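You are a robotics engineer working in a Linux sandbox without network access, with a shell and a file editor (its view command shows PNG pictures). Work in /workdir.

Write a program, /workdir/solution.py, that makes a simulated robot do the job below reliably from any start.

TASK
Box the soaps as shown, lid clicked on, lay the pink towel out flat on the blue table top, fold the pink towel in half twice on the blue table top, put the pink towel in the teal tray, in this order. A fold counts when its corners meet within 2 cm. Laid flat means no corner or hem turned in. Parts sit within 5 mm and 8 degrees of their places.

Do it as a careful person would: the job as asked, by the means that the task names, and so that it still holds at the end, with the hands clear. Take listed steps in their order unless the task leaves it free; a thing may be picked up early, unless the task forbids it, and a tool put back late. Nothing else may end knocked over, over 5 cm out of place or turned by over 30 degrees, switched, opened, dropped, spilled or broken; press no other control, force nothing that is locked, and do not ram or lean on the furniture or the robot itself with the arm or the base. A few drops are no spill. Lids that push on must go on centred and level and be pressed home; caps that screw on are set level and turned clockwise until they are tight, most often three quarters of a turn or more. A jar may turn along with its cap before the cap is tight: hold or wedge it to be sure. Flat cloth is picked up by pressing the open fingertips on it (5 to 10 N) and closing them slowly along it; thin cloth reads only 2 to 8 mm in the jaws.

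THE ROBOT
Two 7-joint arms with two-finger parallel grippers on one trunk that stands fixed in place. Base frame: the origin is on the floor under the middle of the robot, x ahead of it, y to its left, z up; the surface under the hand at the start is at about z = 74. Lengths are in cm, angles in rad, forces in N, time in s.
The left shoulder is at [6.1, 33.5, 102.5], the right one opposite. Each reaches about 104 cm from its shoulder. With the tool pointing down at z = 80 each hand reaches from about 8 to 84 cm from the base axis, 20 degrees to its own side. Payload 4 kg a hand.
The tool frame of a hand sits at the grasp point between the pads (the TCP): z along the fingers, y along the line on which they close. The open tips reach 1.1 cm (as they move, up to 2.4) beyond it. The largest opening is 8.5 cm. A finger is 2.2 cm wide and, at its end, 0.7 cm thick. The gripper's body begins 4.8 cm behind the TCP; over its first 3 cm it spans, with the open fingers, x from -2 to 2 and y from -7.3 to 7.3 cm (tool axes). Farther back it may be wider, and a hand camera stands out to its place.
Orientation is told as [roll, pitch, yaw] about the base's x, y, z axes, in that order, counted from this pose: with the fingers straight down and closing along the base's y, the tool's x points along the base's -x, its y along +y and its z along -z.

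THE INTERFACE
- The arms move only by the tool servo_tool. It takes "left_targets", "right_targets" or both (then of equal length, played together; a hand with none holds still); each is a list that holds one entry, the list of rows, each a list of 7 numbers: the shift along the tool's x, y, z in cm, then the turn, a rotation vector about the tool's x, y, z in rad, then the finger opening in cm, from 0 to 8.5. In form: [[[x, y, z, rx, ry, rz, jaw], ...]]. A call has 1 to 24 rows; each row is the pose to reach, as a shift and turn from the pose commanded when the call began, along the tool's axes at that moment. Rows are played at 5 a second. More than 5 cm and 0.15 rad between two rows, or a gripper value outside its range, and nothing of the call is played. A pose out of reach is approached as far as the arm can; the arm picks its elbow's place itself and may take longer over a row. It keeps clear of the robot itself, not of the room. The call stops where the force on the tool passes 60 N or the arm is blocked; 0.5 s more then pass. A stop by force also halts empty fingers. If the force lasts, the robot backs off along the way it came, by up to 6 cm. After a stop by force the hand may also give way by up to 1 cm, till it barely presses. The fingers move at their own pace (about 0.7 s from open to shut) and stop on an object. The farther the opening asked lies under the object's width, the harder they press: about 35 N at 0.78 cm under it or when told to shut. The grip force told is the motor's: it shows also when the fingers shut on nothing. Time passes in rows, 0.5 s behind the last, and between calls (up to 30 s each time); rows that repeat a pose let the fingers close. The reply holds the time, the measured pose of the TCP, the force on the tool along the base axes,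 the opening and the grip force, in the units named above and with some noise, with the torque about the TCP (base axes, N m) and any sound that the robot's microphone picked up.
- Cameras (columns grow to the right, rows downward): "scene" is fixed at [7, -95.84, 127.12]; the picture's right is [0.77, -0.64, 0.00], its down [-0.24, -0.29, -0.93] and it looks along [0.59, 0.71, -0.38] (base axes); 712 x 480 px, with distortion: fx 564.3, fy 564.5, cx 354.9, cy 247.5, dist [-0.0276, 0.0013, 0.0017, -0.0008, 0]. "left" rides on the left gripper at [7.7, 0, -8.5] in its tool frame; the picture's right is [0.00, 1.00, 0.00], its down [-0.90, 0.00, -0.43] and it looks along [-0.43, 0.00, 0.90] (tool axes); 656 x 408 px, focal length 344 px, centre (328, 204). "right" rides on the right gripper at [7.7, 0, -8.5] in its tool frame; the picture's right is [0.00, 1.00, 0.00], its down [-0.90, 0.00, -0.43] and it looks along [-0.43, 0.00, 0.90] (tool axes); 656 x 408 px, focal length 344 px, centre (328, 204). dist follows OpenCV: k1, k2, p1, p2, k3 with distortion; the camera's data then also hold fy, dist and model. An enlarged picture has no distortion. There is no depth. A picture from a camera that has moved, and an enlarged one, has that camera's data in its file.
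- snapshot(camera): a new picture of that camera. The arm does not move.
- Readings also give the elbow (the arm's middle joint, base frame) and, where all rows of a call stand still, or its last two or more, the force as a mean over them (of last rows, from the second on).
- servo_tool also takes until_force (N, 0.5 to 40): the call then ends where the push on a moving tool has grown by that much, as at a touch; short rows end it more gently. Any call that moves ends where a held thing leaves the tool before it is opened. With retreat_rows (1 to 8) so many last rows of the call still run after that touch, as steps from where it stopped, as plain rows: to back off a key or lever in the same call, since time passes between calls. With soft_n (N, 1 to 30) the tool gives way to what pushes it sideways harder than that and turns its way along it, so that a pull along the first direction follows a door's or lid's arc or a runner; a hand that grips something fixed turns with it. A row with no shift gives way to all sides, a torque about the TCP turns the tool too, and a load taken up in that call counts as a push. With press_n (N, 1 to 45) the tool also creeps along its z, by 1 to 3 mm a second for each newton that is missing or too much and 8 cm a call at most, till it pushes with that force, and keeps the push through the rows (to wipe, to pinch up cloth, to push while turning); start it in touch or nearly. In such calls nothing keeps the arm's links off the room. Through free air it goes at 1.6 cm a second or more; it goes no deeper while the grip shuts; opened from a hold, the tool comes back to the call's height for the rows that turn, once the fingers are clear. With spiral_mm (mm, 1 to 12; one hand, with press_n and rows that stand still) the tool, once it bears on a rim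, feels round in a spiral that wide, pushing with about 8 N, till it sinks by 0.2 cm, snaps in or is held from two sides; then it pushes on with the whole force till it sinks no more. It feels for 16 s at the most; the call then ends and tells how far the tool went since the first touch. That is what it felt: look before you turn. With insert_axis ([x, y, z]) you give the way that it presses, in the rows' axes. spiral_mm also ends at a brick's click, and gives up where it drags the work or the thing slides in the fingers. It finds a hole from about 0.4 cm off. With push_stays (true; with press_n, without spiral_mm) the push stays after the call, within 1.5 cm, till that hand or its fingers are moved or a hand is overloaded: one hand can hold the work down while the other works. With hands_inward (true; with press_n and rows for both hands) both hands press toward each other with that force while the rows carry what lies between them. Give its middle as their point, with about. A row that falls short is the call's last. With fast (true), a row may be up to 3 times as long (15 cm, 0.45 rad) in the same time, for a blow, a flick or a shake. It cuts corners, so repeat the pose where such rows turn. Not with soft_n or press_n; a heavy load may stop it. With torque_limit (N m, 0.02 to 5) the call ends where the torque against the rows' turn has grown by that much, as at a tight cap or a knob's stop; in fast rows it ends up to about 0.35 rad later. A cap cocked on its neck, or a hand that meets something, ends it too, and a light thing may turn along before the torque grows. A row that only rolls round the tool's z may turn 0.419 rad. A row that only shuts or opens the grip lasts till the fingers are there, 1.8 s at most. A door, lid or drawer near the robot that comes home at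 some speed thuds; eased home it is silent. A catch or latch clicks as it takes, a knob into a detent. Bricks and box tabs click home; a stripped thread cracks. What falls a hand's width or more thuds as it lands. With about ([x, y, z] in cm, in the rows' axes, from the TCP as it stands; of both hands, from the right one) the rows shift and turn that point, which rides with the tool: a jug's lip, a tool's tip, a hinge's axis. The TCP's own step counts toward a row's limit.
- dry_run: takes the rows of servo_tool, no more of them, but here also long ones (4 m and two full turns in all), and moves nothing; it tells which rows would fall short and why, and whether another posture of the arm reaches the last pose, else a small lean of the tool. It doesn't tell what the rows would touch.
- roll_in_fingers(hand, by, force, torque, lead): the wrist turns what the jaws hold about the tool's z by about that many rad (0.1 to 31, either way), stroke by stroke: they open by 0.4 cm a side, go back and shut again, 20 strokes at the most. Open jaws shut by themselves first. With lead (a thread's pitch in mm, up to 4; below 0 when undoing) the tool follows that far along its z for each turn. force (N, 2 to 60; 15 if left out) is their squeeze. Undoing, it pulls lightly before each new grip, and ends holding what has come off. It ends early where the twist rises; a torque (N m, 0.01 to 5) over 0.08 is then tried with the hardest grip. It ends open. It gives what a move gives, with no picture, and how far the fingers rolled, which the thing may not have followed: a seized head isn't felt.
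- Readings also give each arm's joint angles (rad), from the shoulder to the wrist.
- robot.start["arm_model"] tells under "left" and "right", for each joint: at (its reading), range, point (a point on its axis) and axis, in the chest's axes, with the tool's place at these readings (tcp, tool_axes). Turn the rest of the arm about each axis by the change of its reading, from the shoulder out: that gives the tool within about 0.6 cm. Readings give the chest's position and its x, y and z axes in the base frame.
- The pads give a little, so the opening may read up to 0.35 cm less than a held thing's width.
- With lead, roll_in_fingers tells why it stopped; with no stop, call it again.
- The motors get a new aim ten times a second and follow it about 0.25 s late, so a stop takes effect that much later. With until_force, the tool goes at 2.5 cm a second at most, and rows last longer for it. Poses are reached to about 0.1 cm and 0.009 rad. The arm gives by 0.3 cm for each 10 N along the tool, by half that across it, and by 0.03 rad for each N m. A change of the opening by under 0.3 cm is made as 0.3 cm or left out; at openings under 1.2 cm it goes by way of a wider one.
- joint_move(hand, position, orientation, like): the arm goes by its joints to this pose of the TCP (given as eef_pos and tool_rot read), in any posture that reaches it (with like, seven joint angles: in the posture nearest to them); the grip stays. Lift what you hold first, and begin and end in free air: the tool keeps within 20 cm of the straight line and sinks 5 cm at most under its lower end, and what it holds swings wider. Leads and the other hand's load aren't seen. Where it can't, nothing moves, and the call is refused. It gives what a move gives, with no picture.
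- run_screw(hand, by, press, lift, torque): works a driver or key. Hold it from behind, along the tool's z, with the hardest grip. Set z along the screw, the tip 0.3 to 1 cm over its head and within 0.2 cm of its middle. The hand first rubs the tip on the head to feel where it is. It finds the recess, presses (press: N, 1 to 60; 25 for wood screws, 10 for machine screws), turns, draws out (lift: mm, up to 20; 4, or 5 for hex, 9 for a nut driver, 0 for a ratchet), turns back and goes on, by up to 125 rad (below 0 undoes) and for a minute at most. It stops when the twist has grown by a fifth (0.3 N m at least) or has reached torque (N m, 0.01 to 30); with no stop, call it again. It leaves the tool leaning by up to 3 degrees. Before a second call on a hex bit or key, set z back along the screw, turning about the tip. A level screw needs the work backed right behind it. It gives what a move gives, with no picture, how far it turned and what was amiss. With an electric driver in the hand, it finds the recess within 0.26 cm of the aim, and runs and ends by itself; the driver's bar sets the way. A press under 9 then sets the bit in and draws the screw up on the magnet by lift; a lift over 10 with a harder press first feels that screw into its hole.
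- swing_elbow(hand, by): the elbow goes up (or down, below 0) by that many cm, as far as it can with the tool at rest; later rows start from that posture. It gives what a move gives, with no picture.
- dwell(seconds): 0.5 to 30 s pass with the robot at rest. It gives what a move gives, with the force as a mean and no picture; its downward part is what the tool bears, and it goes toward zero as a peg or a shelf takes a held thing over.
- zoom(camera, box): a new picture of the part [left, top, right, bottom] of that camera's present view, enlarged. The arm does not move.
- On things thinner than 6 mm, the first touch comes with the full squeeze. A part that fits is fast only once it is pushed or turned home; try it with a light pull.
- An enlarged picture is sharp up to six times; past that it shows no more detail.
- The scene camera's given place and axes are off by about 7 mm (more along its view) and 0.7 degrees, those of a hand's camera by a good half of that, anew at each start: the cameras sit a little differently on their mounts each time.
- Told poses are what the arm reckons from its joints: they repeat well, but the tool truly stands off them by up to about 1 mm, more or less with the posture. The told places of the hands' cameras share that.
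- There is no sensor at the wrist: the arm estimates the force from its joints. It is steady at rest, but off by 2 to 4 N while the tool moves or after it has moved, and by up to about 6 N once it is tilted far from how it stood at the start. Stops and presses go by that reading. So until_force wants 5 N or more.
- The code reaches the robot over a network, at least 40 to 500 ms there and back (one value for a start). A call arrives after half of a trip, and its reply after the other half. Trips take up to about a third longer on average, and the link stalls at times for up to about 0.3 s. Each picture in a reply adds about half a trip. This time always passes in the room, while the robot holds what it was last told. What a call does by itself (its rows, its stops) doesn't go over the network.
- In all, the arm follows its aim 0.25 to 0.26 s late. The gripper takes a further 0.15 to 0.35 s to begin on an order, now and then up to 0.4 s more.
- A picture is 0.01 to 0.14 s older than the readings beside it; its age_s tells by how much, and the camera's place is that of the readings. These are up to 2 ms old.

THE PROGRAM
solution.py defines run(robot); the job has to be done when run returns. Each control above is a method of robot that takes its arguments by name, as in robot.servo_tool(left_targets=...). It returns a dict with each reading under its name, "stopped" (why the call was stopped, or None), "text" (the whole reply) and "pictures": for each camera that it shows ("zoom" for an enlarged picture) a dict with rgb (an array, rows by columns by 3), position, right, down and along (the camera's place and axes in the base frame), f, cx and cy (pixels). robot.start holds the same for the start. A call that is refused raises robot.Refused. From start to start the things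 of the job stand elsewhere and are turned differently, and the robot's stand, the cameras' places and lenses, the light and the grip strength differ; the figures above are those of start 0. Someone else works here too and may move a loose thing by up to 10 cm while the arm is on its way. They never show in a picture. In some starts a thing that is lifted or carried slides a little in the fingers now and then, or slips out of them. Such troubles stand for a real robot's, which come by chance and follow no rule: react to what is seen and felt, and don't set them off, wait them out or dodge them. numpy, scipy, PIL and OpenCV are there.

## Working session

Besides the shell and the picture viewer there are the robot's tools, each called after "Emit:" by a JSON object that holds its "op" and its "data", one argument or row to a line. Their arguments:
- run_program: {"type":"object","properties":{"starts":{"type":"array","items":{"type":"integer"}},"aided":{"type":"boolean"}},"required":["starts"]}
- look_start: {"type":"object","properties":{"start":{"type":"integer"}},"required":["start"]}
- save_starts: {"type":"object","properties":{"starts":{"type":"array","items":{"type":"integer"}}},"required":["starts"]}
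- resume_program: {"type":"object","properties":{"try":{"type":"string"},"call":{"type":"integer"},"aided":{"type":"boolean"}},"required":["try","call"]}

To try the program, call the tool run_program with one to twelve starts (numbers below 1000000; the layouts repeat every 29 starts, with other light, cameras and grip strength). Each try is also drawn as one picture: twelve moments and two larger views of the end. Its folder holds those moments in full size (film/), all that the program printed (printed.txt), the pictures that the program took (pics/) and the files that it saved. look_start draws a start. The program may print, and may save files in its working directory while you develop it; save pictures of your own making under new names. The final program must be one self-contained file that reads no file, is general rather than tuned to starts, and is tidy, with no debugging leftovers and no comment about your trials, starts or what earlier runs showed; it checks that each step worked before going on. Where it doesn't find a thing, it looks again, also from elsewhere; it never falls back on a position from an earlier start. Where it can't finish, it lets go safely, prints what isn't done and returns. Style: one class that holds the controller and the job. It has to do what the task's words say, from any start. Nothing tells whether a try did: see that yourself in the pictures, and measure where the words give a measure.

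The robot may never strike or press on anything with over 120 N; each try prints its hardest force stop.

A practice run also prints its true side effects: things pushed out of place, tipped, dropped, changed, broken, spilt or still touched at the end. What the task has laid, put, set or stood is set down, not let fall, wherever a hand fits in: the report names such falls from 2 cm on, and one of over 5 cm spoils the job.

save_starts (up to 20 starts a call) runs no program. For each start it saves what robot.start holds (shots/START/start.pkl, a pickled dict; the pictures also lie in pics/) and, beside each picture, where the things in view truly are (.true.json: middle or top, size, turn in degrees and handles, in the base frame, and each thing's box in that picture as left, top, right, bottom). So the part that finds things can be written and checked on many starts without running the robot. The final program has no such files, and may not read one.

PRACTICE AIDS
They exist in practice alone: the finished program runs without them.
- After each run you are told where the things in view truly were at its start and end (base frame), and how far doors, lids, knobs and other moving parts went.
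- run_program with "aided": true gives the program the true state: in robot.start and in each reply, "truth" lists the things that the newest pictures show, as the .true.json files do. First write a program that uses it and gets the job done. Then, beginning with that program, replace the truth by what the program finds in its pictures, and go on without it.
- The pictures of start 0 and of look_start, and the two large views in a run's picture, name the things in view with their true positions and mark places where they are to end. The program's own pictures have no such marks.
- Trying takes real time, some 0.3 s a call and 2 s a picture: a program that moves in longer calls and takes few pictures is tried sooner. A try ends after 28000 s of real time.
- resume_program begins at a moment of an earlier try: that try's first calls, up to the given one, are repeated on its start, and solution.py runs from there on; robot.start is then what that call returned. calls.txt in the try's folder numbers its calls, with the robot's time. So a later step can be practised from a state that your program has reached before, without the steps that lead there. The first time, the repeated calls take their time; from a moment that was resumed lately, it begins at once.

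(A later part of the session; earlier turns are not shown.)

```bash
cd /workdir && cat src/a_head.py src/b1_geom.py src/b2_shapes.py src/c_motion.py
```

```text
"""Box the soaps, then spread the towel, fold it twice and put it in the tray.

Lengths are in cm, angles in rad, places in the robot's base frame. A hand's pose is
[x, y, z, yaw, lean x, lean y, jaw]: yaw is pi with the camera on the far side, and the
lean is the way the fingers point off the vertical. A thing's place is [x, y, yaw].
"""
import itertools
import math
from types import SimpleNamespace as Record

import cv2
import numpy as np
from scipy import ndimage
from scipy.optimize import least_squares
from scipy.spatial.transform import Rotation

PI = math.pi
HANDS = ("left", "right")
SIDE = {"left": 1.0, "right": -1.0}
POINTING_DOWN = np.diag([-1.0, 1.0, -1.0])
UPRIGHT = (0.0, 0.0)

TABLE = 74.0
WRIST = 31.0        # from the TCP back to the middle of the wrist
REACH = 71.5        # from the shoulder to the wrist, short of a straight elbow
OPEN = 8.5


def unit(vector):
    vector = np.asarray(vector, float)
    return vector / max(np.linalg.norm(vector), 1e-9)


def heading(angle):
    return np.array([np.cos(angle), np.sin(angle)])


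def bearing(vector):
    return np.arctan2(vector[1], vector[0])


def leftward(vector):
    return np.array([-vector[1], vector[0]])


def nearest(angle, reference, period=2 * PI):
    """The angle, changed by whole periods to lie nearest to the reference."""
    return (angle - reference + period / 2) % period - period / 2 + reference


def turn(*vector):
    return Rotation.from_rotvec(vector).as_matrix()


def tool_axes(yaw, lean=UPRIGHT):
    return turn(lean[1], -lean[0], 0) @ turn(0, 0, yaw) @ POINTING_DOWN


def yaw_and_lean(axes):
    lean = unit(axes[:2, 2]) * math.acos(min(1.0, -axes[2, 2]))
    return bearing((turn(lean[1], -lean[0], 0).T @ axes @ POINTING_DOWN)[:2, 0]), lean


def largest(mask):
    labels = ndimage.label(mask)[0]
    return labels == np.bincount(labels[mask]).argmax() if mask.any() else mask


def frame(position, axes):
    matrix = np.eye(4)
    matrix[:3, :3], matrix[:3, 3] = axes, position
    return matrix


def lying(point, yaw, height=TABLE):
    """The frame of a thing that stands level, with its foot at this height."""
    return frame([point[0], point[1], height], turn(0, 0, yaw))


def shifted(matrix, step):
    return frame([step[0], step[1], 0], np.eye(3)) @ matrix


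def raised(matrix, height):
    return frame([*matrix[:2, 3], height], matrix[:3, :3])


def nudge(change):
    return frame(change[:3], turn(*change[3:]))


def carry(matrix, points):
    return np.asarray(points, float) @ matrix[:3, :3].T + matrix[:3, 3]


def yaw_of(matrix):
    return bearing(matrix[:2, 0])


def box_distance(box, half, points):
    """From these points to the box with this middle frame; below zero inside it."""
    beyond = abs(carry(np.linalg.inv(box), points)) - half
    return np.linalg.norm(np.maximum(beyond, 0), axis=-1) + np.minimum(beyond.max(axis=-1), 0)


def block(length, width, foot, top, radius=0.0, upright_edges_only=False):
    """Points whose hull is a box with rounded edges."""
    rounding = radius * np.array([1, 1, not upright_edges_only])
    half = np.array([length, width, top - foot]) / 2 - rounding
    bulges = np.array([unit(way) for way in itertools.product((0, 1), repeat=3) if any(way)]) * rounding
    points = [np.array(signs) * (half + bulges) for signs in itertools.product((-1, 1), repeat=3)]
    return np.unique(np.concatenate(points) + [0, 0, (foot + top) / 2], axis=0)


def tip_length(jaw):
    """How far the fingertips reach beyond the TCP at this opening."""
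    return 2.4 - 1.3 * (max(jaw, 0.0) / OPEN) ** 2.3


def fingers(jaw):
    """The pads and the links behind them, as convex pieces in the tool's frame."""
    face, tip = jaw / 2, tip_length(jaw)
    pad = [(1.1, face, tip), (1.1, face + 0.7, tip), (1.1, face, tip - 3.8), (1.1, face + 1.1, tip - 3.8)]
    link = [(1.4, face, tip - 3.5), (1.4, face + 1.4, tip - 3.5), (1.9, face, tip - 4.8),
            (1.4, face + 3.1, tip - 4.8), (1.4, 6.9, -7.0), (1.9, 1.0, -7.0)]
    return [np.concatenate([np.array(piece) * [front, side, 1] for front in (-1, 1)])
            for piece in (pad, link) for side in (-1, 1)]


def kind(colour, size, *pieces):
    return Record(colour=colour, size=np.array(size), pieces=pieces)


KINDS = {
    "dish": kind("yellow", (14.4, 5.8, 2.2), block(14.4, 5.8, 0, 1.2, 0.05), block(13.7, 5.12, 1.2, 2.2)),
    "lid": kind("yellow", (14.4, 5.8, 2.8), block(14.4, 5.8, 0, 2.8, 0.2)),
    "box": kind("yellow", (14.4, 5.8, 4.0), block(14.4, 5.8, 0, 4.0, 0.2)),
    "grid": kind("white", (13.0, 4.4, 2.8), block(13.0, 4.2, 0.35, 0.5), block(0.3, 4.4, 0.5, 2.8)),
    "soap": kind("green", (5.8, 4.1, 2.5), block(5.75, 4.05, 0, 2.5, 0.55)),
    "tray": kind("teal", (22.0, 26.0, 3.5), block(21.9, 25.9, 0, 3.5, 1.7, True)),
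}
# The leaflet's frame is in the middle of its foot, with x to the back: the card's corners, then its base's.
LEAFLET_HULL = np.array([[x, y, z] for x, z in ((0, 0), (13.5, 26.5), (19.3, 0)) for y in (-21.0, 21.0)])

# The hand behind its fingers, as balls in the tool's frame: x, y, z, radius.
HAND_BALLS = np.array([[0, 0, -10, 4.2], [0, 0, -15, 4.7], [0, 0, -21, 4.7], [0, 0, -28, 5.2], [8.3, 0, -9.7, 2.3],
                       [6, 2.8, -16, 2.4], [6, -2.8, -16, 2.4], [-5, 0, -10.5, 2.4]])
# How each part is held: the tool's yaw on it, the fingertips' height over its foot, its width there, and the
# openings to come at it, to hold it and to let it go.
GRIPS = {
    "grid": Record(yaw=PI / 2, tips=1.2, width=0.3, wide=3.0, tight=0.0, loose=2.0),
    "soap": Record(yaw=0.0, tips=0.9, width=4.05, wide=6.4, tight=3.2, loose=5.2),
    "lid": Record(yaw=0.0, tips=1.0, width=5.75, wide=8.2, tight=5.0, loose=7.6),
    "box": Record(yaw=0.0, tips=1.8, width=5.75, wide=8.2, tight=5.0, loose=7.6),
}
# Where the parts' feet sit in the dish's frame.
GRID_SEAT, SOAP_SEATS, LID_SEAT = (0, 0, 0.4), ((3.3, 0, 0.9), (-3.3, 0, 0.9)), (0, 0, 1.2)
TOWEL = (37.5, 29.2)
HOVER = 83.5        # of the TCP, for a close look
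CARRY = 4.1         # of a carried part's foot over the table

# Hues (degrees) of log(red / green), log(blue / green), once the table top has TABLE_TINT.
TABLE_TINT = np.array([-0.18, 0.0, 0.16])
HUES = {"pink": (-15, 70), "blue": (105, 162), "teal": (162, 203), "green": (203, 257), "yellow": (257, 320)}
SHADED = {"yellow": "green", "green": "teal"}    # upright sides take on the table's blue
CELL = 0.25                                 # of the maps that pictures are turned into
ON_TABLE = np.array([3, 3, 0, 0, 0, 0.5])   # how far a fit may shift and turn a thing, in its own axes
ASKEW = np.array([2, 2, 1.5, 0.2, 0.2, 0.3])
MOUNT_SLACK = np.array([0.4, 0.4, 0.4, 0.007, 0.007, 0.007])


class SoapAndTowelJob:
    def __init__(self, robot):
        self.robot = robot
        self.reading = dict(robot.start)
        self.jaw = {hand: OPEN for hand in HANDS}
        chest = np.array(robot.start["chest position"])
        self.cast, self.stalk = {}, {}
        self.mount = {hand: np.zeros(6) for hand in HANDS}
        self.sounds = ""
        self.table = self.leaflet = self.dish = self.tray = None
        self.loose, self.seated = [], []
        self.held = self.grip = self.grip_seen = self.view = self.lane = None
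        self.cloth = np.zeros((0, 2))
        self.shoulder = {hand: chest + [6.1, 33.3 * SIDE[hand], 0] for hand in HANDS}

    # ------------------------------------------------------------------ arms

    def call(self, control, **arguments):
        reply = getattr(self.robot, control)(**arguments)
        self.reading.update(reply)
        return reply

    def position(self, hand):
        return np.array(self.reading[hand + "_eef_pos"], float)

    def axes(self, hand):
        return Rotation.from_euler("xyz", self.reading[hand + "_tool_rot"]).as_matrix() @ POINTING_DOWN

    def tool(self, hand):
        return frame(self.position(hand), self.axes(hand))

    def width(self, hand):
        return self.reading[hand + "_gripper_width"]

    def easy_yaw(self, hand, point):
        """The yaw that leaves the last joint in the middle of its range."""
        return PI + bearing(np.asarray(point[:2]) - self.shoulder[hand][:2])

    def pose(self, hand):
        position, (yaw, lean) = self.position(hand), yaw_and_lean(self.axes(hand))
        wound = self.easy_yaw(hand, position) - SIDE[hand] * self.reading[hand + "_joint angles"][6]
        return np.array([*position, nearest(yaw, wound), *lean, self.jaw[hand]])

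    def reaches(self, hand, point, lean=UPRIGHT):
        wrist = np.asarray(point) - WRIST * tool_axes(0, lean)[:, 2]
        return np.linalg.norm(wrist - self.shoulder[hand]) <= REACH

    def lean_to_reach(self, hand, point):
        """The least outward lean with which the hand gets there."""
        outward = unit((np.asarray(point) - self.shoulder[hand])[:2])
        return next((outward * lean for lean in np.arange(0, 0.9, 0.05) if self.reaches(hand, point, outward * lean)),
                    outward * 0.9)

    def move(self, ways, pace=4.0, rows=1, rest=0, **options):
        """Leads the hands through their waypoints together; tells whether they got to the end.

        A waypoint may give "at" or "by", "yaw", "lean" and "jaw"; the rest stays as it is.
        """
        stops = {hand: [self.pose(hand)] for hand in ways}
        for hand, way in ways.items():
            for waypoint in way:
                pose = stops[hand][-1].copy()
                pose[:3] = waypoint.get("at", pose[:3] + waypoint.get("by", 0.0))
                if "yaw" in waypoint:
                    pose[3] = nearest(waypoint["yaw"], self.easy_yaw(hand, pose))
                pose[4:6] = waypoint.get("lean", pose[4:6])
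                pose[6] = self.jaw[hand] = float(np.clip(waypoint.get("jaw", pose[6]), 0, OPEN))
                stops[hand].append(pose)
        stops = np.array(list(stops.values()))
        track = []
        for start, end in zip(stops.swapaxes(0, 1), stops.swapaxes(0, 1)[1:]):
            change = end - start
            shift = np.linalg.norm(change[:, :3], axis=1).max()
            twist = (abs(change[:, 3]) + np.linalg.norm(change[:, 4:6], axis=1)).max()
            count = max(rows, math.ceil(shift / pace), math.ceil(twist / 0.13))
            track += [start + change * k / count for k in range(1, count + 1)]
        track += [track[-1]] * rest
        for first in range(0, len(track), 24):
            targets = {hand + "_targets": [[self.row(hand, poses[k]) for poses in track[first:first + 24]]]
                       for k, hand in enumerate(ways)}
            reply = self.call("servo_tool", **targets, **options)
            self.sounds += str(reply.get("heard") or "")
            if reply["stopped"] or any("out of reach" in key for key in reply):
                return False
        return True

    def row(self, hand, pose):
        back = self.axes(hand).T
        twist = Rotation.from_matrix(back @ tool_axes(pose[3], pose[4:6])).as_rotvec()
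        shift = back @ (pose[:3] - self.position(hand))
        return [float(value) for value in (*shift, *twist, np.clip(pose[6], 0, OPEN))]

    def go(self, hand, *way, **options):
        return self.move({hand: way}, **options)

    def settle_posture(self, hand, point, yaw=PI, lean=UPRIGHT):
        """Goes to a pose high in free air by the joints, into the posture with the elbow on top."""
        pan = self.easy_yaw(hand, point) - PI
        roll = nearest(yaw, pan + PI) - pan - PI
        like = [-SIDE[hand] * pan, 0.3, 0.0, 1.7, 0.0, 1.1, -SIDE[hand] * roll]
        orientation = Rotation.from_matrix(tool_axes(yaw, lean) @ POINTING_DOWN).as_euler("xyz")
        try:
            self.call("joint_move", hand=hand, position=[float(value) for value in point],
                      orientation=orientation.tolist(), like=[float(value) for value in like])
        except self.robot.Refused:
            self.go(hand, dict(at=point, yaw=yaw, lean=lean))

    def is_wound_up(self, hand):
        angles = self.reading[hand + "_joint angles"]
        return abs(angles[2]) > 1.5 or abs(angles[4]) > 1.7

    def rise(self, hand, height):
        if self.position(hand)[2] < height - 0.3:
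            point = [*self.position(hand)[:2], height]
            lean = self.pose(hand)[4:6]
            self.go(hand, dict(at=point, lean=lean if self.reaches(hand, point, lean) else self.lean_to_reach(hand, point)))

    def stand_by(self, hand):
        """Takes the empty hand out of the way, to its own side."""
        self.rise(hand, 86)
        point = [46, 38 * SIDE[hand], 99]
        self.travel(hand, point, PI, jaw=OPEN)
        if self.is_wound_up(hand):
            self.settle_posture(hand, point)

    # ------------------------------------------------------------------ room to move

    def room(self, points, besides=(), cloth=True):
        """From these points to the nearest thing on the table."""
        points = np.asarray(points, float)
        slope = math.atan2(*LEAFLET_HULL[2, ::2])
        card = self.leaflet @ nudge([0, 0, 0, 0, slope, 0]) @ nudge([6, 0, 14.9, 0, 0, 0])
        gaps = [box_distance(card, [6, 21, 14.9], points)]
        for thing in self.loose + [self.dish, self.tray]:
            if thing is not None and not any(thing is other for other in (self.held, *besides)):
                size = KINDS[thing.kind].size + [0, 0, 1.2 * (thing.kind == "dish")]
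                gaps.append(box_distance(thing.frame @ nudge([0, 0, size[2] / 2, 0, 0, 0]), size / 2, points))
        if cloth and len(self.cloth):
            across = np.linalg.norm(points[:, None, :2] - self.cloth, axis=2).min(axis=1)
            gaps.append(np.hypot(across, np.maximum(points[:, 2] - TABLE - 4.5, 0)) - 0.6)
        return np.min(gaps, axis=0)

    def hand_room(self, point, yaw, lean, jaw, **ignored):
        balls = np.vstack([HAND_BALLS, np.pad(np.concatenate(fingers(jaw)), ((0, 0), (0, 1)))])
        tool = frame(point, tool_axes(yaw, lean))
        return (self.room(carry(tool, balls[:, :3]), **ignored) - balls[:, 3]).min()

    def travel(self, hand, point, yaw, lean=UPRIGHT, jaw=None, besides=(), **options):
        """Goes to a pose by the first of a few ways that keeps the hand clear."""
        start = self.pose(hand)
        goal = np.array([*point, nearest(yaw, self.easy_yaw(hand, point)), *lean, start[6] if jaw is None else jaw])
        inward = [-12, 0, 0, 0, 0, 0, 0]
        ways = [[goal], [np.r_[goal[:3], start[3], goal[4:]], goal], [np.r_[start[:3], goal[3], start[4:]], goal],
                [start + inward, goal], [goal + inward, goal], [start + inward, goal + inward, goal]]

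        def room(way):
            poses = np.concatenate([np.linspace(a, b, 9)[1:] for a, b in zip([start] + way, way)])
            return min([self.hand_room(pose[:3], pose[3], pose[4:6], pose[6], besides=besides, cloth=False)
                        for pose in poses[:-1]] + [1.5])

        way = ways[0] if room(ways[0]) >= 1.5 else max(ways, key=room)
        return self.go(hand, *[dict(at=pose[:3], yaw=pose[3], lean=pose[4:6], jaw=pose[6]) for pose in way], **options)

    def overlook(self, hand, point, height=104.0, lean=0.42):
        """A view from above, with this point on the table in the part that the fingers leave free."""
        place = [min(point[0] - (0.27 + lean - 0.42) * (height - 63), self.table.near + 26), point[1], height]
        self.rise(hand, 86)
        self.travel(hand, place, PI, (lean, 0), OPEN)
        return self.look(hand)
```

```bash
cd /workdir && cat src/d_vision.py src/e_survey.py
```

```text
    # ------------------------------------------------------------------ pictures

    def look(self, hand):
        return self.develop(hand, self.call("snapshot", camera=hand)["pictures"][hand])

    def develop(self, hand, picture):
        """A view: the picture, balanced on the table's colour, with a mask for each colour."""
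        rgb = picture["rgb"].astype(np.float32) + 3
        smooth = cv2.GaussianBlur(rgb, (0, 0), 0.9)
        tint = np.log(smooth / smooth[..., 1:2])
        blueness = tint[..., 2] - tint[..., 0]
        table = (blueness > 0.15) & (tint[..., 2] > -0.4 * tint[..., 0] - 0.02) & (tint[..., 0] < -0.04)
        table &= smooth[..., 1] > 45
        axes = np.array([picture[way] for way in ("right", "down", "along")]).T
        if hand not in self.cast:
            self.cast[hand] = np.median(tint[table], axis=0) - TABLE_TINT
            self.stalk[hand] = (picture["position"] - self.position(hand)) @ axes
        tint -= self.cast[hand]
        hue = (np.degrees(np.arctan2(tint[..., 2], tint[..., 0])) + 30) % 360 - 30
        strength = np.hypot(tint[..., 0], tint[..., 2])
        masks = {colour: (hue > low) & (hue <= high) & (strength > 0.12) & (smooth.max(axis=2) > 21)
                 for colour, (low, high) in HUES.items()}
        level = np.median(smooth[..., 1][masks["blue"]]) if masks["blue"].sum() > 3000 else 100.0
        share, light = (cv2.blur(masks["blue"] * value, (91, 91)) for value in (np.float32(1), smooth[..., 1]))
        shaded = 1.15 * (light + 0.02 * level) / (share + 0.02)
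        masks["white"] = (strength <= 0.12) & (smooth[..., 1] > np.minimum(1.05 * level, shaded))
        view = Record(hand=hand, rgb=rgb * np.exp(-self.cast[hand]).astype(np.float32) / level, masks=masks,
                      told=frame(self.position(hand) + axes @ self.stalk[hand], axes),
                      focal=picture["f"], centre=np.array([picture["cx"], picture["cy"]]),
                      hidden=np.zeros(rgb.shape[:2], np.uint8))
        for piece in fingers(self.width(hand)):
            self.hide(view, carry(self.tool(hand), piece), 0.3)
        view.bare = view.hidden.copy()
        if self.leaflet is not None:
            self.hide(view, carry(self.leaflet, LEAFLET_HULL), 0.5)
        return view

    def hide(self, view, points, margin):
        """Marks the hull of these points as a part of the view that tells nothing."""
        points = (points[:, None] + margin * np.vstack([np.eye(3), -np.eye(3)])).reshape(-1, 3)
        pixels = np.clip(self.project(view, points), -9000, 9000).astype(np.int32)
        cv2.fillConvexPoly(view.hidden, cv2.convexHull(pixels), 1)

    def camera(self, view):
        return view.told @ nudge(self.mount[view.hand])

    def project(self, view, points):
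        camera = self.camera(view)
        seen = (np.asarray(points, float) - camera[:3, 3]) @ camera[:3, :3]
        return view.centre + view.focal * seen[..., :2] / np.maximum(seen[..., 2:], 0.5)

    def unproject(self, view, pixels, height):
        camera = self.camera(view)
        slopes = (np.asarray(pixels, float) - view.centre) / view.focal
        rays = np.concatenate([slopes, np.ones_like(slopes[..., :1])], axis=-1) @ camera[:3, :3].T
        return camera[:3, 3] + rays * (height - camera[2, 3]) / rays[..., 2:]

    @staticmethod
    def sample(image, pixels, outside=0.0):
        pixels = pixels.astype(np.float32)
        return cv2.remap(image.astype(np.float32), pixels[..., 0], pixels[..., 1], cv2.INTER_LINEAR,
                         borderValue=outside)

    @staticmethod
    def cells(low, high, height):
        x, y = np.meshgrid(np.arange(low[0], high[0], CELL), np.arange(low[1], high[1], CELL), indexing="ij")
        return np.stack([x, y, np.full_like(x, height)], axis=-1)

    def vote(self, views, colours, cells):
        """For each cell: 1 where the views show one of these colours, -1 where another, 0 where none sees it."""
        total, count = 0.0, 0.0
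        for view in views:
            pixels = self.project(view, cells)
            seen = self.sample(view.hidden, pixels, 1.0) < 0.5
            mask = sum((view.masks[colour] for colour in colours), np.zeros(view.hidden.shape, bool))
            total = total + seen * (2 * self.sample(mask, pixels) - 1)
            count = count + seen
        return total / np.maximum(count, 1)

    # ------------------------------------------------------------------ rigid things

    def outline(self, view, thing, reach):
        """Points on the thing's expected outline, and where the picture has that edge near them."""
        model = KINDS[thing.kind]
        hulls = []
        for piece in model.pieces:
            pixels = self.project(view, carry(thing.frame, piece)).astype(np.float32)
            order = cv2.convexHull(pixels, returnPoints=False)[:, 0]
            hulls.append((piece[order], pixels[order]))
        points, normals = [np.zeros((0, 3))], [np.zeros((0, 2))]
        for corners, pixels in hulls:
            for k in range(len(corners)):
                side = pixels[k] - pixels[k - 1]
                count = min(int(np.linalg.norm(side) / 4), 60)
                shares = (np.arange(count)[:, None] + 0.5) / max(count, 1)
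                points.append(corners[k - 1] + shares * (corners[k] - corners[k - 1]))
                normals.append(np.tile(-leftward(unit(side)), (count, 1)))
        points, normals = np.concatenate(points), np.concatenate(normals)
        pixels = self.project(view, carry(thing.frame, points))
        outer = [all(cv2.pointPolygonTest(hull, tuple(map(float, pixel)), False) < 0 for _, hull in hulls)
                 for pixel in pixels + 1.5 * normals]
        points, normals, pixels = points[outer], normals[outer], pixels[outer]
        if not len(points):
            return Record(points=points, normals=normals, pixels=pixels, visible=0, total=1)
        steps = np.arange(-reach - 3, reach + 3.1, 0.5)
        probes = pixels[:, None] + steps[None, :, None] * normals[:, None]
        inside = self.sample(view.masks[model.colour] | view.masks[SHADED.get(model.colour, model.colour)], probes) > 0.5
        hidden = self.sample(view.hidden, probes, 1.0) > 0.2
        leaves = inside[:, :-5] & ~(inside | hidden)[:, 1:-4] & ~(inside | hidden)[:, 5:]
        leaves[:, :5] = False
        last = leaves.shape[1] - 1 - np.argmax(leaves[:, ::-1], axis=1)
        colours, each = self.sample(view.rgb, probes), np.arange(len(probes))
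        inner, outer = (colours[each[:, None], np.clip(last[:, None] + span, 0, len(steps) - 1)].mean(axis=1)
                        for span in (np.arange(-6, -2), np.arange(3, 7)))
        # Shadows change the background's brightness, so that part of the contrast counts less.
        shade = ((inner - outer) * outer).sum(axis=1) / np.maximum((outer ** 2).sum(axis=1), 1e-6)
        contrast = inner - outer * (1 + 0.8 * shade[:, None])
        drop = np.maximum(-np.diff((colours * contrast[:, None]).sum(axis=2), axis=1), 0) ** 2
        drop *= abs(np.arange(drop.shape[1]) - last[:, None]) <= 4
        offsets = (drop * (steps[:-1] + 0.25)).sum(axis=1) / np.maximum(drop.sum(axis=1), 1e-14)
        found = leaves.any(axis=1)
        return Record(points=points[found], normals=normals[found], total=len(points),
                      pixels=(pixels + offsets[:, None] * normals)[found],
                      visible=int((found | ~hidden[:, len(steps) // 2]).sum()))

    def fit(self, views, things, slack=ON_TABLE, reaches=(10, 5, 3, 2), tolerance=1.0, calibrate=None):
        """Moves the things, and if asked that hand's camera mount, till their outlines lie on the edges.

        Each thing is told which share of its visible outline matches, and which share is visible.
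        """
        free = slack > 0
        starts = [thing.frame.copy() for thing in things]
        spread = np.concatenate([np.tile(slack[free], len(things)), MOUNT_SLACK if calibrate else []])
        guess = np.zeros(len(spread))
        if calibrate:
            guess[-6:] = self.mount[calibrate] / MOUNT_SLACK

        def misfit(values):
            changes = values * spread
            for k, thing in enumerate(things):
                change = np.zeros(6)
                change[free] = changes[k * free.sum():(k + 1) * free.sum()]
                thing.frame = starts[k] @ nudge(change)
            if calibrate:
                self.mount[calibrate] = changes[-6:]
            gaps = [((self.project(view, carry(thing.frame, edge.points)) - edge.pixels) * edge.normals).sum(axis=1)
                    for view, thing, edge in edges]
            return np.concatenate(gaps + [values])

        def soften(squares):
            scale = np.full(len(squares), (reach / 4) ** 2)
            scale[len(squares) - len(spread):] = 1e4
            ratio = 1 + squares / scale
            return np.array([scale * np.log(ratio), 1 / ratio, np.zeros_like(ratio)])

        for reach in reaches:
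            edges = [(view, thing, self.outline(view, thing, reach)) for view in views for thing in things]
            guess = least_squares(misfit, guess, loss=soften, max_nfev=12, xtol=1e-3).x
            misfit(guess)
        for thing in things:
            scales = [view.focal / np.linalg.norm((view.told - thing.frame)[:3, 3]) for view in views]
            own = [self.outline(view, thing, tolerance + 0.07 * scale) for view, scale in zip(views, scales)]
            visible = sum(edge.visible for edge in own)
            thing.match = sum(len(edge.points) for edge in own) / max(visible, 1)
            thing.visible = visible / sum(edge.total for edge in own)

    def spot(self, views, name, count, around=None):
        """Up to so many things of this kind, on the whole table or around a point, the clearest first."""
        model = KINDS[name]
        low, high = (self.table.near - 3, self.table.right), (self.table.near + 64, self.table.left + 3)
        if around is not None:
            low, high = np.maximum(low, around[:2] - 28), np.minimum(high, around[:2] + 28)
        cells = self.cells(low, high, TABLE + (0.5 if name == "grid" else 0.6 * model.size[2]))
        colours = ("yellow", "white", "green") if name == "dish" else (model.colour,)
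        votes = self.vote(views, colours, cells).astype(np.float32)
        if name == "grid":
            votes = cv2.morphologyEx(votes, cv2.MORPH_CLOSE, np.ones((5, 5)))
        span = int((np.hypot(*model.size[:2]) / 2 + 1.5) / CELL)
        offsets = np.mgrid[-span:span + 1, -span:span + 1].transpose(1, 2, 0) * CELL
        yaws, scores = np.arange(0, PI, PI / 24), []
        for yaw in yaws:
            beyond = (abs(offsets @ turn(0, 0, yaw)[:2, :2]) - model.size[:2] / 2).max(axis=-1)
            core, ring = beyond < 0, (beyond > 0.3) & (beyond < 1.3)
            pattern = (core / core.sum() - 0.7 * ring / ring.sum()).astype(np.float32)
            scores.append(cv2.filter2D(votes, -1, pattern, borderType=cv2.BORDER_CONSTANT))
        best, turned, things = np.max(scores, axis=0), np.argmax(scores, axis=0), []
        for _ in range(count + 3):
            peak = np.unravel_index(np.argmax(best), best.shape)
            if best[peak] < 0.55 or len(things) == count:
                break
            thing = Record(kind=name, frame=lying(cells[peak], yaws[turned[peak]]))
            best[(abs(carry(np.linalg.inv(thing.frame), cells)[..., :2]) < model.size[:2] / 2 + 1.5).all(axis=-1)] = 0
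            rivals = [thing] + [Record(kind=name, frame=thing.frame @ nudge([0, 0, 0, 0, 0, PI / 2]))] * (name == "tray")
            for rival in rivals:
                self.fit(views, [rival], reaches=(24, 14, 8, 5) if name == "tray" else (14, 8, 5), tolerance=3.5)
            thing = max(rivals, key=lambda rival: rival.match)
            if thing.match > 0.4 and (name not in ("dish", "lid") or self.dish_or_lid(views, thing) == name):
                things.append(thing)
        return things

    def dish_or_lid(self, views, thing):
        """From above, the dish shows the lines of its rim, while the lid is smooth."""
        across, along = np.meshgrid(np.linspace(-2.45, 2.45, 50), np.linspace(-5, 5, 30))
        top = np.stack([along, across, np.full_like(along, KINDS[thing.kind].size[2])], axis=-1)
        steps = []
        for view in views:
            pixels = self.project(view, carry(thing.frame, top))
            rows = (self.sample(view.hidden, pixels, 1.0) < 0.5).all(axis=1)
            if rows.sum() >= 10:
                profile = np.log(self.sample(view.rgb[..., 1], pixels[rows])).mean(axis=0)
                steps.append(abs(profile[4:] - 2 * profile[2:-2] + profile[:-4]).max())
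        return None if not steps else "dish" if np.percentile(steps, 30) > 0.12 else "lid"

    # ------------------------------------------------------------------ survey

    def survey(self):
        """Finds everything on the table, and from the same views how the cameras truly sit on the hands."""
        stations = [((37, 24, 104), PI, 0.42), ((50, 29, 102), 1.5 * PI, 0), ((50, 21, 102), 0.5 * PI, 0),
                    ((60, 24, 107), PI, 0.55)]
        views = {hand: [] for hand in HANDS}
        self.leaflet = None
        for number, ((x, y, z), yaw, lean) in enumerate(stations):
            ways = {hand: [dict(at=[x, y * SIDE[hand], z], yaw=yaw * SIDE[hand], lean=(lean, 0), jaw=OPEN)]
                    for hand in HANDS}
            if number == 0:
                for hand in HANDS:
                    self.settle_posture(hand, [44, 26 * SIDE[hand], 104])
            self.move(ways)
            for hand in HANDS:
                views[hand].append(self.look(hand))
        self.study(views["left"], views["right"])

    def study(self, left, right):
        self.find_table(left + right)
        far = [left[-1], right[-1]]
        self.find_leaflet(far)
        for view in left + right:
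            self.hide(view, carry(self.leaflet, LEAFLET_HULL), 0.8)
        self.find_parts(left)
        trays = self.spot(right, "tray", 1)
        if self.dish is None or not trays:
            raise RuntimeError("the soap dish or the tray is not to be seen")
        self.tray = trays[0]
        self.fit(left, self.loose + [self.dish], reaches=(14, 10, 6, 3, 2), calibrate="left")
        self.fit(right, trays, reaches=(14, 10, 6, 3, 2), calibrate="right")
        self.find_table(left + right)
        self.find_leaflet(far)
        self.map_cloth(left + right)
        self.lane = max(-2.0, self.footprint(self.tray, self.tray.frame)[:, 1].max() + 7 + TOWEL[0] / 2)

    def find_table(self, views):
        cells = self.cells((15, -85), (70, 85), TABLE)
        top = largest(ndimage.binary_opening(self.vote(views, ["blue", "teal", "pink", "yellow", "green"], cells) > 0.2, iterations=2))
        if not top.any():
            raise RuntimeError("the blue table top is not to be seen")
        x, y = np.where(top, cells[..., 0], np.nan), np.where(top, cells[..., 1], np.nan)
        rows, columns = top.any(axis=1), top.any(axis=0)
        self.table = Record(near=np.percentile(np.nanmin(x[:, columns], axis=0), 30),
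                            left=np.percentile(np.nanmax(y[rows], axis=1), 70),
                            right=np.percentile(np.nanmin(y[rows], axis=1), 30))

    def find_leaflet(self, views):
        """Its foot is the long straight front of the largest white patch."""
        views = [Record(**dict(vars(view), hidden=view.bare)) for view in views]
        cells = self.cells((self.table.near + 20, self.table.right), (self.table.near + 60, self.table.left), TABLE)
        paper = largest(ndimage.binary_opening(self.vote(views, ["white", "yellow", "green"], cells) > -0.1, iterations=2)
                        & (self.vote(views, [], cells) < 0))
        first, columns = paper.argmax(axis=0), np.arange(paper.shape[1])
        margin = ndimage.binary_dilation(self.vote(views, ["white"], cells) > -0.1, iterations=1)
        front = cells[first, columns, :2][paper.any(axis=0) & margin[first, columns]]
        if len(front) < 60:
            raise RuntimeError("the leaflet is not to be seen")
        lines = [(yaw, abs((front - point) @ heading(yaw)) < 0.6)
                 for yaw in np.arange(-0.6, 0.6, 0.015) for point in front[::8]]
        yaw, on_line = max(lines, key=lambda line: line[1].sum())
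        self.leaflet = lying(front[on_line][[0, -1]].mean(axis=0), yaw)

    def check_leaflet(self):
        """The leaflet may have been moved, and it is the one tall thing that the hands come near."""
        self.find_leaflet([self.overlook("left", (self.table.near + 38, max(self.leaflet[1, 3], 0) + 4), 107, 0.55)])

    def find_parts(self, views):
        """Notes the dish and the parts that do not sit in it."""
        self.dish = next(iter(self.spot(views, "dish", 1)), self.dish)
        parts = [part for name, count in (("grid", 1), ("soap", 2), ("lid", 1)) for part in self.spot(views, name, count)]
        self.loose = [part for part in parts if self.dish is None or not any(
            part.kind == name and np.linalg.norm(carry(self.dish.frame, seat)[:2] - part.frame[:2, 3]) < 2
            for name, seat in self.seated)]

    def map_cloth(self, views):
        cells = self.cells((self.table.near, self.table.right), (self.table.near + 55, self.table.left), TABLE + 1.5)[::4, ::4]
        self.cloth = cells[self.vote(views, ["pink"], cells) > 0.1, :2]

    def views_round(self):
        return [self.overlook("left", (self.table.near + 14, 28)), self.overlook("left", (self.table.near + 42, 22), 107, 0.55)]

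    def look_round(self):
        """Looks for the parts anew, from above."""
        self.keeping_ends(self.find_parts, self.views_round())
```

```bash
cd /workdir && cat src/f_soap.py
```

```text
    # ------------------------------------------------------------------ handling parts

    def grasp_yaw(self, part, point, jaw):
        """Of the two ways round to hold a part there, the one that is clear and easy for the wrist."""
        easy = self.easy_yaw("left", point)
        first = nearest(yaw_of(part.frame) + GRIPS.get(part.kind, GRIPS["lid"]).yaw, easy, PI)
        yaws = [yaw for yaw in (first, first - PI, first + PI) if abs(yaw - easy) < 2.5]
        return max(yaws, key=lambda yaw: min(1.0, self.hand_room(point, yaw, UPRIGHT, jaw, besides=[part], cloth=False)))

    def grasp(self, part):
        """The pose in which to take the part, and how much room the hand has there."""
        grip = GRIPS.get(part.kind, GRIPS["lid"])
        middle = carry(part.frame, [0, 0, grip.tips])
        point = middle + [0, 0, tip_length(grip.tight + 0.8)]
        yaw = self.grasp_yaw(part, point, grip.wide)
        for jaw in (grip.wide, grip.wide - 0.6, grip.wide - 1.2):
            room = self.hand_room(point, yaw, UPRIGHT, jaw, besides=[part, self.dish if self.is_in_dish(part) else None])
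            if room > 0.5:
                break
        return Record(point=point, yaw=yaw, jaw=jaw,
                      possible=room > 0.1 and self.reaches("left", [*point[:2], HOVER]))

    def is_in_dish(self, part):
        return (abs(carry(np.linalg.inv(self.dish.frame), part.frame[:3, 3])[:2]) < (8, 4)).all()

    def refit(self, view, thing):
        """Puts the thing where this view shows it, at or near its last place; tells whether it is there."""
        before = thing.frame
        slacks = [ON_TABLE] if thing.kind in ("dish", "tray", "box") else [ON_TABLE, ASKEW]
        for searching in (False, True):
            others = [other for other in self.loose if other is not thing and other.kind == thing.kind]
            starts = [found.frame for found in self.spot([view], thing.kind, 2, before[:3, 3])] if searching else [before]
            for start in sorted(starts, key=lambda start: np.linalg.norm((start - before)[:2, 3])):
                if searching and any(np.linalg.norm((start - other.frame)[:2, 3]) < 2 for other in others):
                    continue
                thing.frame = start
                for slack in slacks:
                    self.fit([view], [thing], slack, (16, 8, 4, 2))
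                    if thing.match > 0.62 and thing.visible > 0.35:
                        return True
        thing.frame = before
        return False

    def hover(self, part):
        """Looks at the part from close above till it is where the hand is; tells whether it was found."""
        if carry(np.linalg.inv(self.leaflet), part.frame[:3, 3])[0] > -14:
            self.check_leaflet()
        for _ in range(4):
            grasp = self.grasp(part)
            point = [*grasp.point[:2], HOVER]
            self.rise("left", HOVER)
            if self.reaches("left", point) and self.hand_room(point, grasp.yaw, UPRIGHT, OPEN, cloth=False) > 0.3:
                self.travel("left", point, grasp.yaw, jaw=OPEN)
                self.view = self.look("left")
            else:
                self.view = self.overlook("left", point, 107, 0.55)
            if not self.refit(self.view, part):
                self.view = self.overlook("left", point)
                if not self.refit(self.view, part):
                    return False
            elif np.linalg.norm(part.frame[:2, 3] - point[:2]) < 1.5:
                return True
        return False

    def fetch_near(self, part):
        """Finds the part and, where the hand cannot get round it, first slides it to where it can."""
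        for _ in range(3):
            if not self.hover(part):
                return False
            if self.grasp(part).possible:
                return True
            self.slide(part)
        return False

    def footprint(self, part, place):
        size = KINDS[part.kind].size
        x, y = np.meshgrid(np.linspace(-0.5, 0.5, 9) * size[0], np.linspace(-0.5, 0.5, 3) * size[1])
        return carry(place, np.stack([x.ravel(), y.ravel(), np.full(x.size, 0.5)], axis=1))

    def free_at(self, part, place):
        """The room round a part that lay there, the table's edges counted."""
        points = self.footprint(part, place)
        return min(self.room(points, [part]).min(), points[:, 0].min() - self.table.near,
                   self.table.left - points[:, 1].max())

    def slide(self, part):
        """Draws a part to the nearest free place within reach, with the shut fingertips on its top."""
        start, goals = part.frame, []
        cramped = min(self.free_at(part, start), 1.0) - 0.3
        for angle in np.arange(0, 2 * PI, PI / 12):
            for distance in np.arange(1.5, 30, 1.5):
                place = shifted(start, heading(angle) * distance)
                if self.free_at(part, place) < cramped:
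                    break
                part.frame = place
                if self.free_at(part, place) > 2.0 and self.reaches("left", place[:3, 3] + [2, 0, 10]) \
                        and self.grasp(part).possible:
                    goals.append([*heading(angle) * distance, 0])
                    break
        part.frame = start
        if not goals:
            raise RuntimeError(f"the {part.kind} cannot be got at")
        shift = np.array(min(goals, key=np.linalg.norm))
        top = carry(start, [2.0, 0, 0.5] if part.kind == "grid" else [0, 0, KINDS[part.kind].size[2]])
        lean = self.lean_to_reach("left", top + [0, 0, 7])
        point = top - tip_length(0) * tool_axes(0, lean)[:, 2]
        easy = self.easy_yaw("left", point)
        yaw = max(easy + np.array([0, 0.5, -0.5, 1, -1, 1.57, -1.57, 2.1, -2.1]), key=lambda yaw: min(
            [2.0] + [self.hand_room(point + share * shift, yaw, lean, 0, besides=[part], cloth=False)
                     for share in (0, 0.5, 1)]))
        above = point + [0, 0, 4]
        self.travel("left", above + [0, 0, 3], yaw, self.lean_to_reach("left", above + [0, 0, 3]), 0)
        self.go("left", dict(at=point + [0, 0, 1.5], lean=lean))
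        self.go("left", dict(at=point - [0, 0, 2.2 if part.kind == "dish" else 0.8]), pace=0.4, until_force=5)
        self.go("left", dict(by=shift), pace=0.8, press_n=6)
        self.go("left", dict(by=[0, 0, 5]))
        part.frame = shifted(start, shift)

    def pick(self, part):
        """Takes the part up and tells whether it is held."""
        if not self.fetch_near(part):
            return False
        grasp = self.grasp(part)
        self.go("left", dict(at=[*grasp.point[:2], max(grasp.point[2] + 3.5, TABLE + 7)], yaw=grasp.yaw, lean=UPRIGHT,
                             jaw=grasp.jaw), rows=3, rest=2)
        self.go("left", dict(at=grasp.point), pace=0.5, until_force=9)
        if self.position("left")[2] > grasp.point[2] + 0.5:
            self.rise("left", HOVER)
            return False
        self.go("left", dict(jaw=GRIPS[part.kind].tight), rows=4, rest=3)
        self.grip = np.linalg.inv(self.tool("left")) @ part.frame
        self.grip[1, 3] = 0
        self.grip[:3, :3] = Rotation.align_vectors(
            [[0, 1, 0], [0, 0, 1]], [np.round(self.grip[1, :3]), self.grip[2, :3]], [np.inf, 1])[0].as_matrix()
        self.held = part
        self.grip_seen = self.see_held(self.grip)[0]
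        if not self.holds_part():
            return False
        if np.linalg.norm((self.grip_seen - self.grip)[:3, 3]) > 0.45:
            self.grip = self.grip_seen
        part.frame = self.tool("left") @ self.grip
        return self.lift_held()

    def carry_height(self, part):
        return TABLE + (1.2 if part.kind == "box" else CARRY + 0.4 * (part.kind == "lid"))

    def shift_held(self, place, yaw=None, **options):
        """Moves the held part to this frame, or that frame turned half round; tells whether it got there.

        With a yaw for the hand it is a long way, which leads round what stands there.
        """
        wanted = self.pose("left")[3] if yaw is None else yaw
        tools = [place @ nudge([0, 0, 0, 0, 0, half]) @ np.linalg.inv(self.grip) for half in (0, PI)]
        tool = min(tools, key=lambda tool: abs(nearest(yaw_and_lean(tool[:3, :3])[0] - wanted, 0)))
        turned, lean = yaw_and_lean(tool[:3, :3])
        if yaw is None:
            arrived = self.go("left", dict(at=tool[:3, 3], yaw=turned, lean=lean), **options)
        else:
            arrived = self.travel("left", tool[:3, 3], turned, lean, besides=[self.dish], pace=2.5)
        self.held.frame = self.tool("left") @ self.grip
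        return arrived

    def lift_held(self, height=None):
        """Holds the part level where it is, at this height or the one for carrying."""
        part = self.held
        level = lying(part.frame[:2, 3], yaw_of(part.frame), height or self.carry_height(part))
        return abs(level - part.frame).max() < 0.15 or self.shift_held(level, pace=1.5)

    def placing_yaw(self, place):
        return self.grasp_yaw(Record(kind=self.held.kind, frame=place), place[:3, 3] + [0, 0, 3], self.jaw["left"])

    def bring_over(self, place, yaw):
        """Carries the held part to this frame, low, but over the towel if that lies on the way."""
        passed = np.linspace(self.held.frame[:3, 3], place[:3, 3], 12)[2:-2, None, :2]
        reach = np.hypot(*KINDS[self.held.kind].size[:2]) / 2
        if len(self.cloth) and np.linalg.norm(passed - self.cloth, axis=2).min() < reach - 3.5:
            return self.lift_held(TABLE + 7) and self.shift_held(raised(place, TABLE + 7), yaw) and self.shift_held(place)
        return self.shift_held(place, yaw)

    def see_held(self, grip):
        """The held part's frame in the tool's, as a new view has it, and that view."""
        part, view = self.held, self.look("left")
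        part.frame = self.tool("left") @ grip
        slack = [0.1, 0.7, 0.7, 0.15, 0.01, 0.01] if part.kind == "grid" else [0.7, 0.05, 0.7, 0.01, 0.15, 0.01]
        self.fit([view], [part], np.array(slack), (30, 15, 7, 3, 2))
        return np.linalg.inv(self.tool("left")) @ part.frame, view

    def holds_part(self):
        return self.held.match > 0.5 and abs(self.width("left") - GRIPS[self.held.kind].width) < 0.25

    def inspect_held(self):
        """Follows how the part has slid in the fingers. Gives a view without it, or None where it is gone."""
        part, (seen, view) = self.held, self.see_held(self.grip_seen)
        slip = np.linalg.inv(self.grip_seen) @ seen
        if not self.holds_part() or np.linalg.norm(slip[:3, 3]) > 2.5:
            return None
        if Rotation.from_matrix(slip[:3, :3]).magnitude() < 0.07:
            slip[:3, :3] = np.eye(3)
        if np.linalg.norm(slip[:3, 3]) < 0.17:
            slip[:3, 3] = 0
        self.grip, self.grip_seen = self.grip @ slip, self.grip_seen @ slip
        for piece in KINDS[part.kind].pieces:
            self.hide(view, carry(part.frame, piece), 0.15)
        part.frame = self.tool("left") @ self.grip
        return view

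    def let_go(self):
        """Opens the fingers where they are and draws them up."""
        part, self.held = self.held, None
        part.frame = self.tool("left") @ self.grip
        self.go("left", dict(jaw=GRIPS[part.kind].loose), rows=3, rest=2)
        self.go("left", dict(by=[0, 0, 2.5]), dict(at=[*self.position("left")[:2], max(HOVER, self.position("left")[2] + 3)]), pace=1.5)

    def lower_held(self, place):
        """Lowers the held part to this frame till it touches; gives how far above it that was."""
        self.lift_held()
        self.shift_held(raised(place, self.held.frame[2, 3]), pace=2, rows=2, rest=1)
        self.shift_held(place, pace=0.4, until_force=7)
        return self.held.frame[2, 3] - place[2, 3]

    def put_aside(self):
        """Sets the held part down on the nearest free spot."""
        part = self.held
        places = [lying(part.frame[:2, 3] + heading(angle) * distance, yaw_of(part.frame))
                  for distance in range(0, 30, 3) for angle in np.arange(0, 2 * PI, PI / 6)]
        free = (place for place in places if self.free_at(part, place) > 3 and self.reaches("left", place[:3, 3] + [0, 0, 10]))
        place = next(free, places[0])
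        self.lower_held(raised(place, TABLE - 0.3))
        self.let_go()

    # ------------------------------------------------------------------ the soap box

    def box_soaps(self):
        for name, seat in [("grid", GRID_SEAT)] + [("soap", seat) for seat in SOAP_SEATS] + [("lid", LID_SEAT)]:
            self.install(name, seat)
            self.seated.append((name, seat))

    def install(self, name, seat):
        for attempt in range(6):
            parts = [part for part in self.loose if part.kind == name]
            if not parts or not self.fetch_dish(first=not self.seated or attempt > 0):
                self.look_round()
                continue
            part = min(parts, key=lambda part: np.linalg.norm((part.frame - self.dish.frame)[:2, 3]))
            if self.pick(part) and self.insert(seat):
                self.let_go()
                if self.close_lid(part) if name == "lid" else self.sits(part, seat):
                    self.loose = [other for other in self.loose if other is not part]
                    return
            else:
                if self.held is not None:
                    self.put_aside() if self.inspect_held() else self.let_go()
                self.look_round()
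        raise RuntimeError(f"the {name} does not sit in its place")

    def fetch_dish(self, first):
        """Sees to it that the dish is known closely and stands where the hand can work over it."""
        return not first and self.grasp(self.dish).possible or self.keeping_ends(self.fetch_near, self.dish)

    def keeping_ends(self, find, *arguments):
        """Runs a search for the dish so that its ends keep their names."""
        before = yaw_of(self.dish.frame)
        found = find(*arguments)
        self.dish.frame = lying(self.dish.frame[:2, 3], nearest(yaw_of(self.dish.frame), before, PI))
        return found

    def insert(self, seat):
        """Carries the held part to the dish and lowers it into its seat; tells whether it went in."""
        for _ in range(4):
            before = self.dish.frame
            self.bring_over(*self.lookout(before @ nudge([*seat, 0, 0, 0])))
            view = self.inspect_held()
            if view is None or not self.keeping_ends(self.follow_dish, view) or not self.grasp(self.dish).possible:
                return False
            change = np.linalg.inv(before) @ self.dish.frame
            if np.linalg.norm(change[:2, 3]) > 1 or abs(yaw_of(change)) > 0.12:
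                continue
            if np.linalg.norm(change[:2, 3]) < 0.3 and abs(yaw_of(change)) < 0.025:
                self.dish.frame = before @ lying(change[:2, 3] / 2, yaw_of(change) / 2, 0)
            if self.seat_held(self.dish.frame @ nudge([*seat, 0, 0, 0])):
                return True
            self.lift_held()
        return False

    def lookout(self, seat):
        """Where to hold the part near this seat so that it does not hide the dish, and the hand's yaw."""
        part, place = self.held, raised(seat, self.carry_height(self.held))
        yaw = self.placing_yaw(place)
        if part.kind == "grid":
            return shifted(place, 6 * heading(yaw)), yaw
        sides = [place @ nudge([0, side, 0, 0, 0, 0]) for side in (9.5, -9.5)]
        return max(sides, key=lambda side: (self.reaches("left", side[:3, 3] + [0, 0, 4]), min(self.free_at(part, side), 3),
                                            -np.linalg.norm((side - part.frame)[:2, 3]))), yaw

    def seat_held(self, place):
        """Lowers the held part into this seat, feeling round where it meets the rim; tells whether it is in."""
        if self.held.kind == "soap":
            # The fingertips stay over the rim, which is narrower than they stand.
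            tips = carry(np.linalg.inv(self.grip), [0, 0, tip_length(self.width("left"))])[2]
            return self.lower_held(raised(place, max(place[2, 3] + 0.1, TABLE + 2.35 - tips))) < 0.45
        gap = self.lower_held(raised(place, place[2, 3] - 0.1))
        self.sounds = ""
        for feeling in ({}, dict(spiral_mm=5)):
            if 0.7 < gap < 2.5:
                self.go("left", {}, rows=5, press_n=8, **feeling)
                self.held.frame = self.tool("left") @ self.grip
                gap = (self.held.frame - place)[2, 3]
        if gap < 0.7 and self.held.kind == "lid":
            self.go("left", {}, rows=8, press_n=20)
        return gap < 0.7

    def follow_dish(self, view):
        """Finds the dish from the loaded hand, if need be by looking round low over the table."""
        if self.refit(view, self.dish):
            return True
        start, views = self.held.frame, [view]
        for step in ([7, 7], [7, -7], [-7, -7], [-7, 7]):
            place = shifted(start, step)
            if self.reaches("left", place[:3, 3] + [0, 0, 4]) and self.free_at(self.held, place) > 0:
                self.shift_held(place, pace=2.5)
                views.append(self.inspect_held())
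                if views[-1] is None:
                    return False
                for found in self.spot(views, "dish", 1, self.dish.frame[:3, 3]):
                    self.dish.frame = found.frame
                    return True
        return False

    def sits(self, part, seat):
        """Looks whether the part lies level in its seat."""
        self.go("left", dict(at=[*self.dish.frame[:2, 3], HOVER], jaw=OPEN, lean=UPRIGHT), rest=1)
        self.view = self.look("left")
        if not self.keeping_ends(self.refit, self.view, self.dish) and not self.keeping_ends(self.hover, self.dish):
            return False
        place = part.frame = self.dish.frame @ nudge([*seat, 0, 0, 0])
        if part.kind == "grid":
            ridge = np.array([[[0, y, 2.75] for y in np.linspace(-1.8, 1.8, 12)]])
            return max(self.vote([self.view], ["white"], carry(place, ridge + [x, 0, 0])).mean() for x in (-0.2, 0, 0.2)) > 0.4
        self.fit([self.view], [part], ON_TABLE / 10, (8, 4, 2))
        off = np.linalg.inv(place) @ part.frame
        return part.match > 0.6 and (abs(off[:2, 3]) < 0.5).all() and abs(yaw_of(off)) < 0.12

    def close_lid(self, lid):
        """Presses the lid home with the fingertips till it has clicked."""
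        for along, force in ((0, 28), (4.5, 28), (-4.5, 28), (0, 40)):
            if "snap" in self.sounds or "click" in self.sounds:
                self.dish = Record(kind="box", frame=self.dish.frame)
                return True
            top = carry(self.dish.frame, [along, 0, 4.0 + tip_length(0)])
            self.go("left", dict(at=top + [0, 0, 3], jaw=0), rows=4, rest=2)
            self.go("left", dict(at=top), pace=0.4, until_force=6)
            self.go("left", {}, rows=8, press_n=force)
            self.go("left", dict(by=[0, 0, 3]))
        return False

    def park_box(self):
        """Takes the shut box by its lid to the side of the towel's place; the dish must come along."""
        box, edge = self.dish, self.lane + TOWEL[0] / 2
        place = lying((self.table.near + 17, min(self.table.left - 6, edge + 13)), 0)
        for _ in range(4):
            if self.footprint(box, box.frame)[:, 1].min() > min(edge + 8, place[1, 3] - 4.5):
                return
            if self.pick(box):
                self.bring_over(raised(place, self.carry_height(box)), self.placing_yaw(place))
                if self.inspect_held():
                    self.lower_held(raised(place, TABLE - 0.3))
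            if self.held is not None:
                self.let_go()
            if not self.hover(box):
                self.dish = box = next(iter(self.spot(self.views_round(), "box", 1)), box)
        raise RuntimeError("the box is in the towel's way")
```

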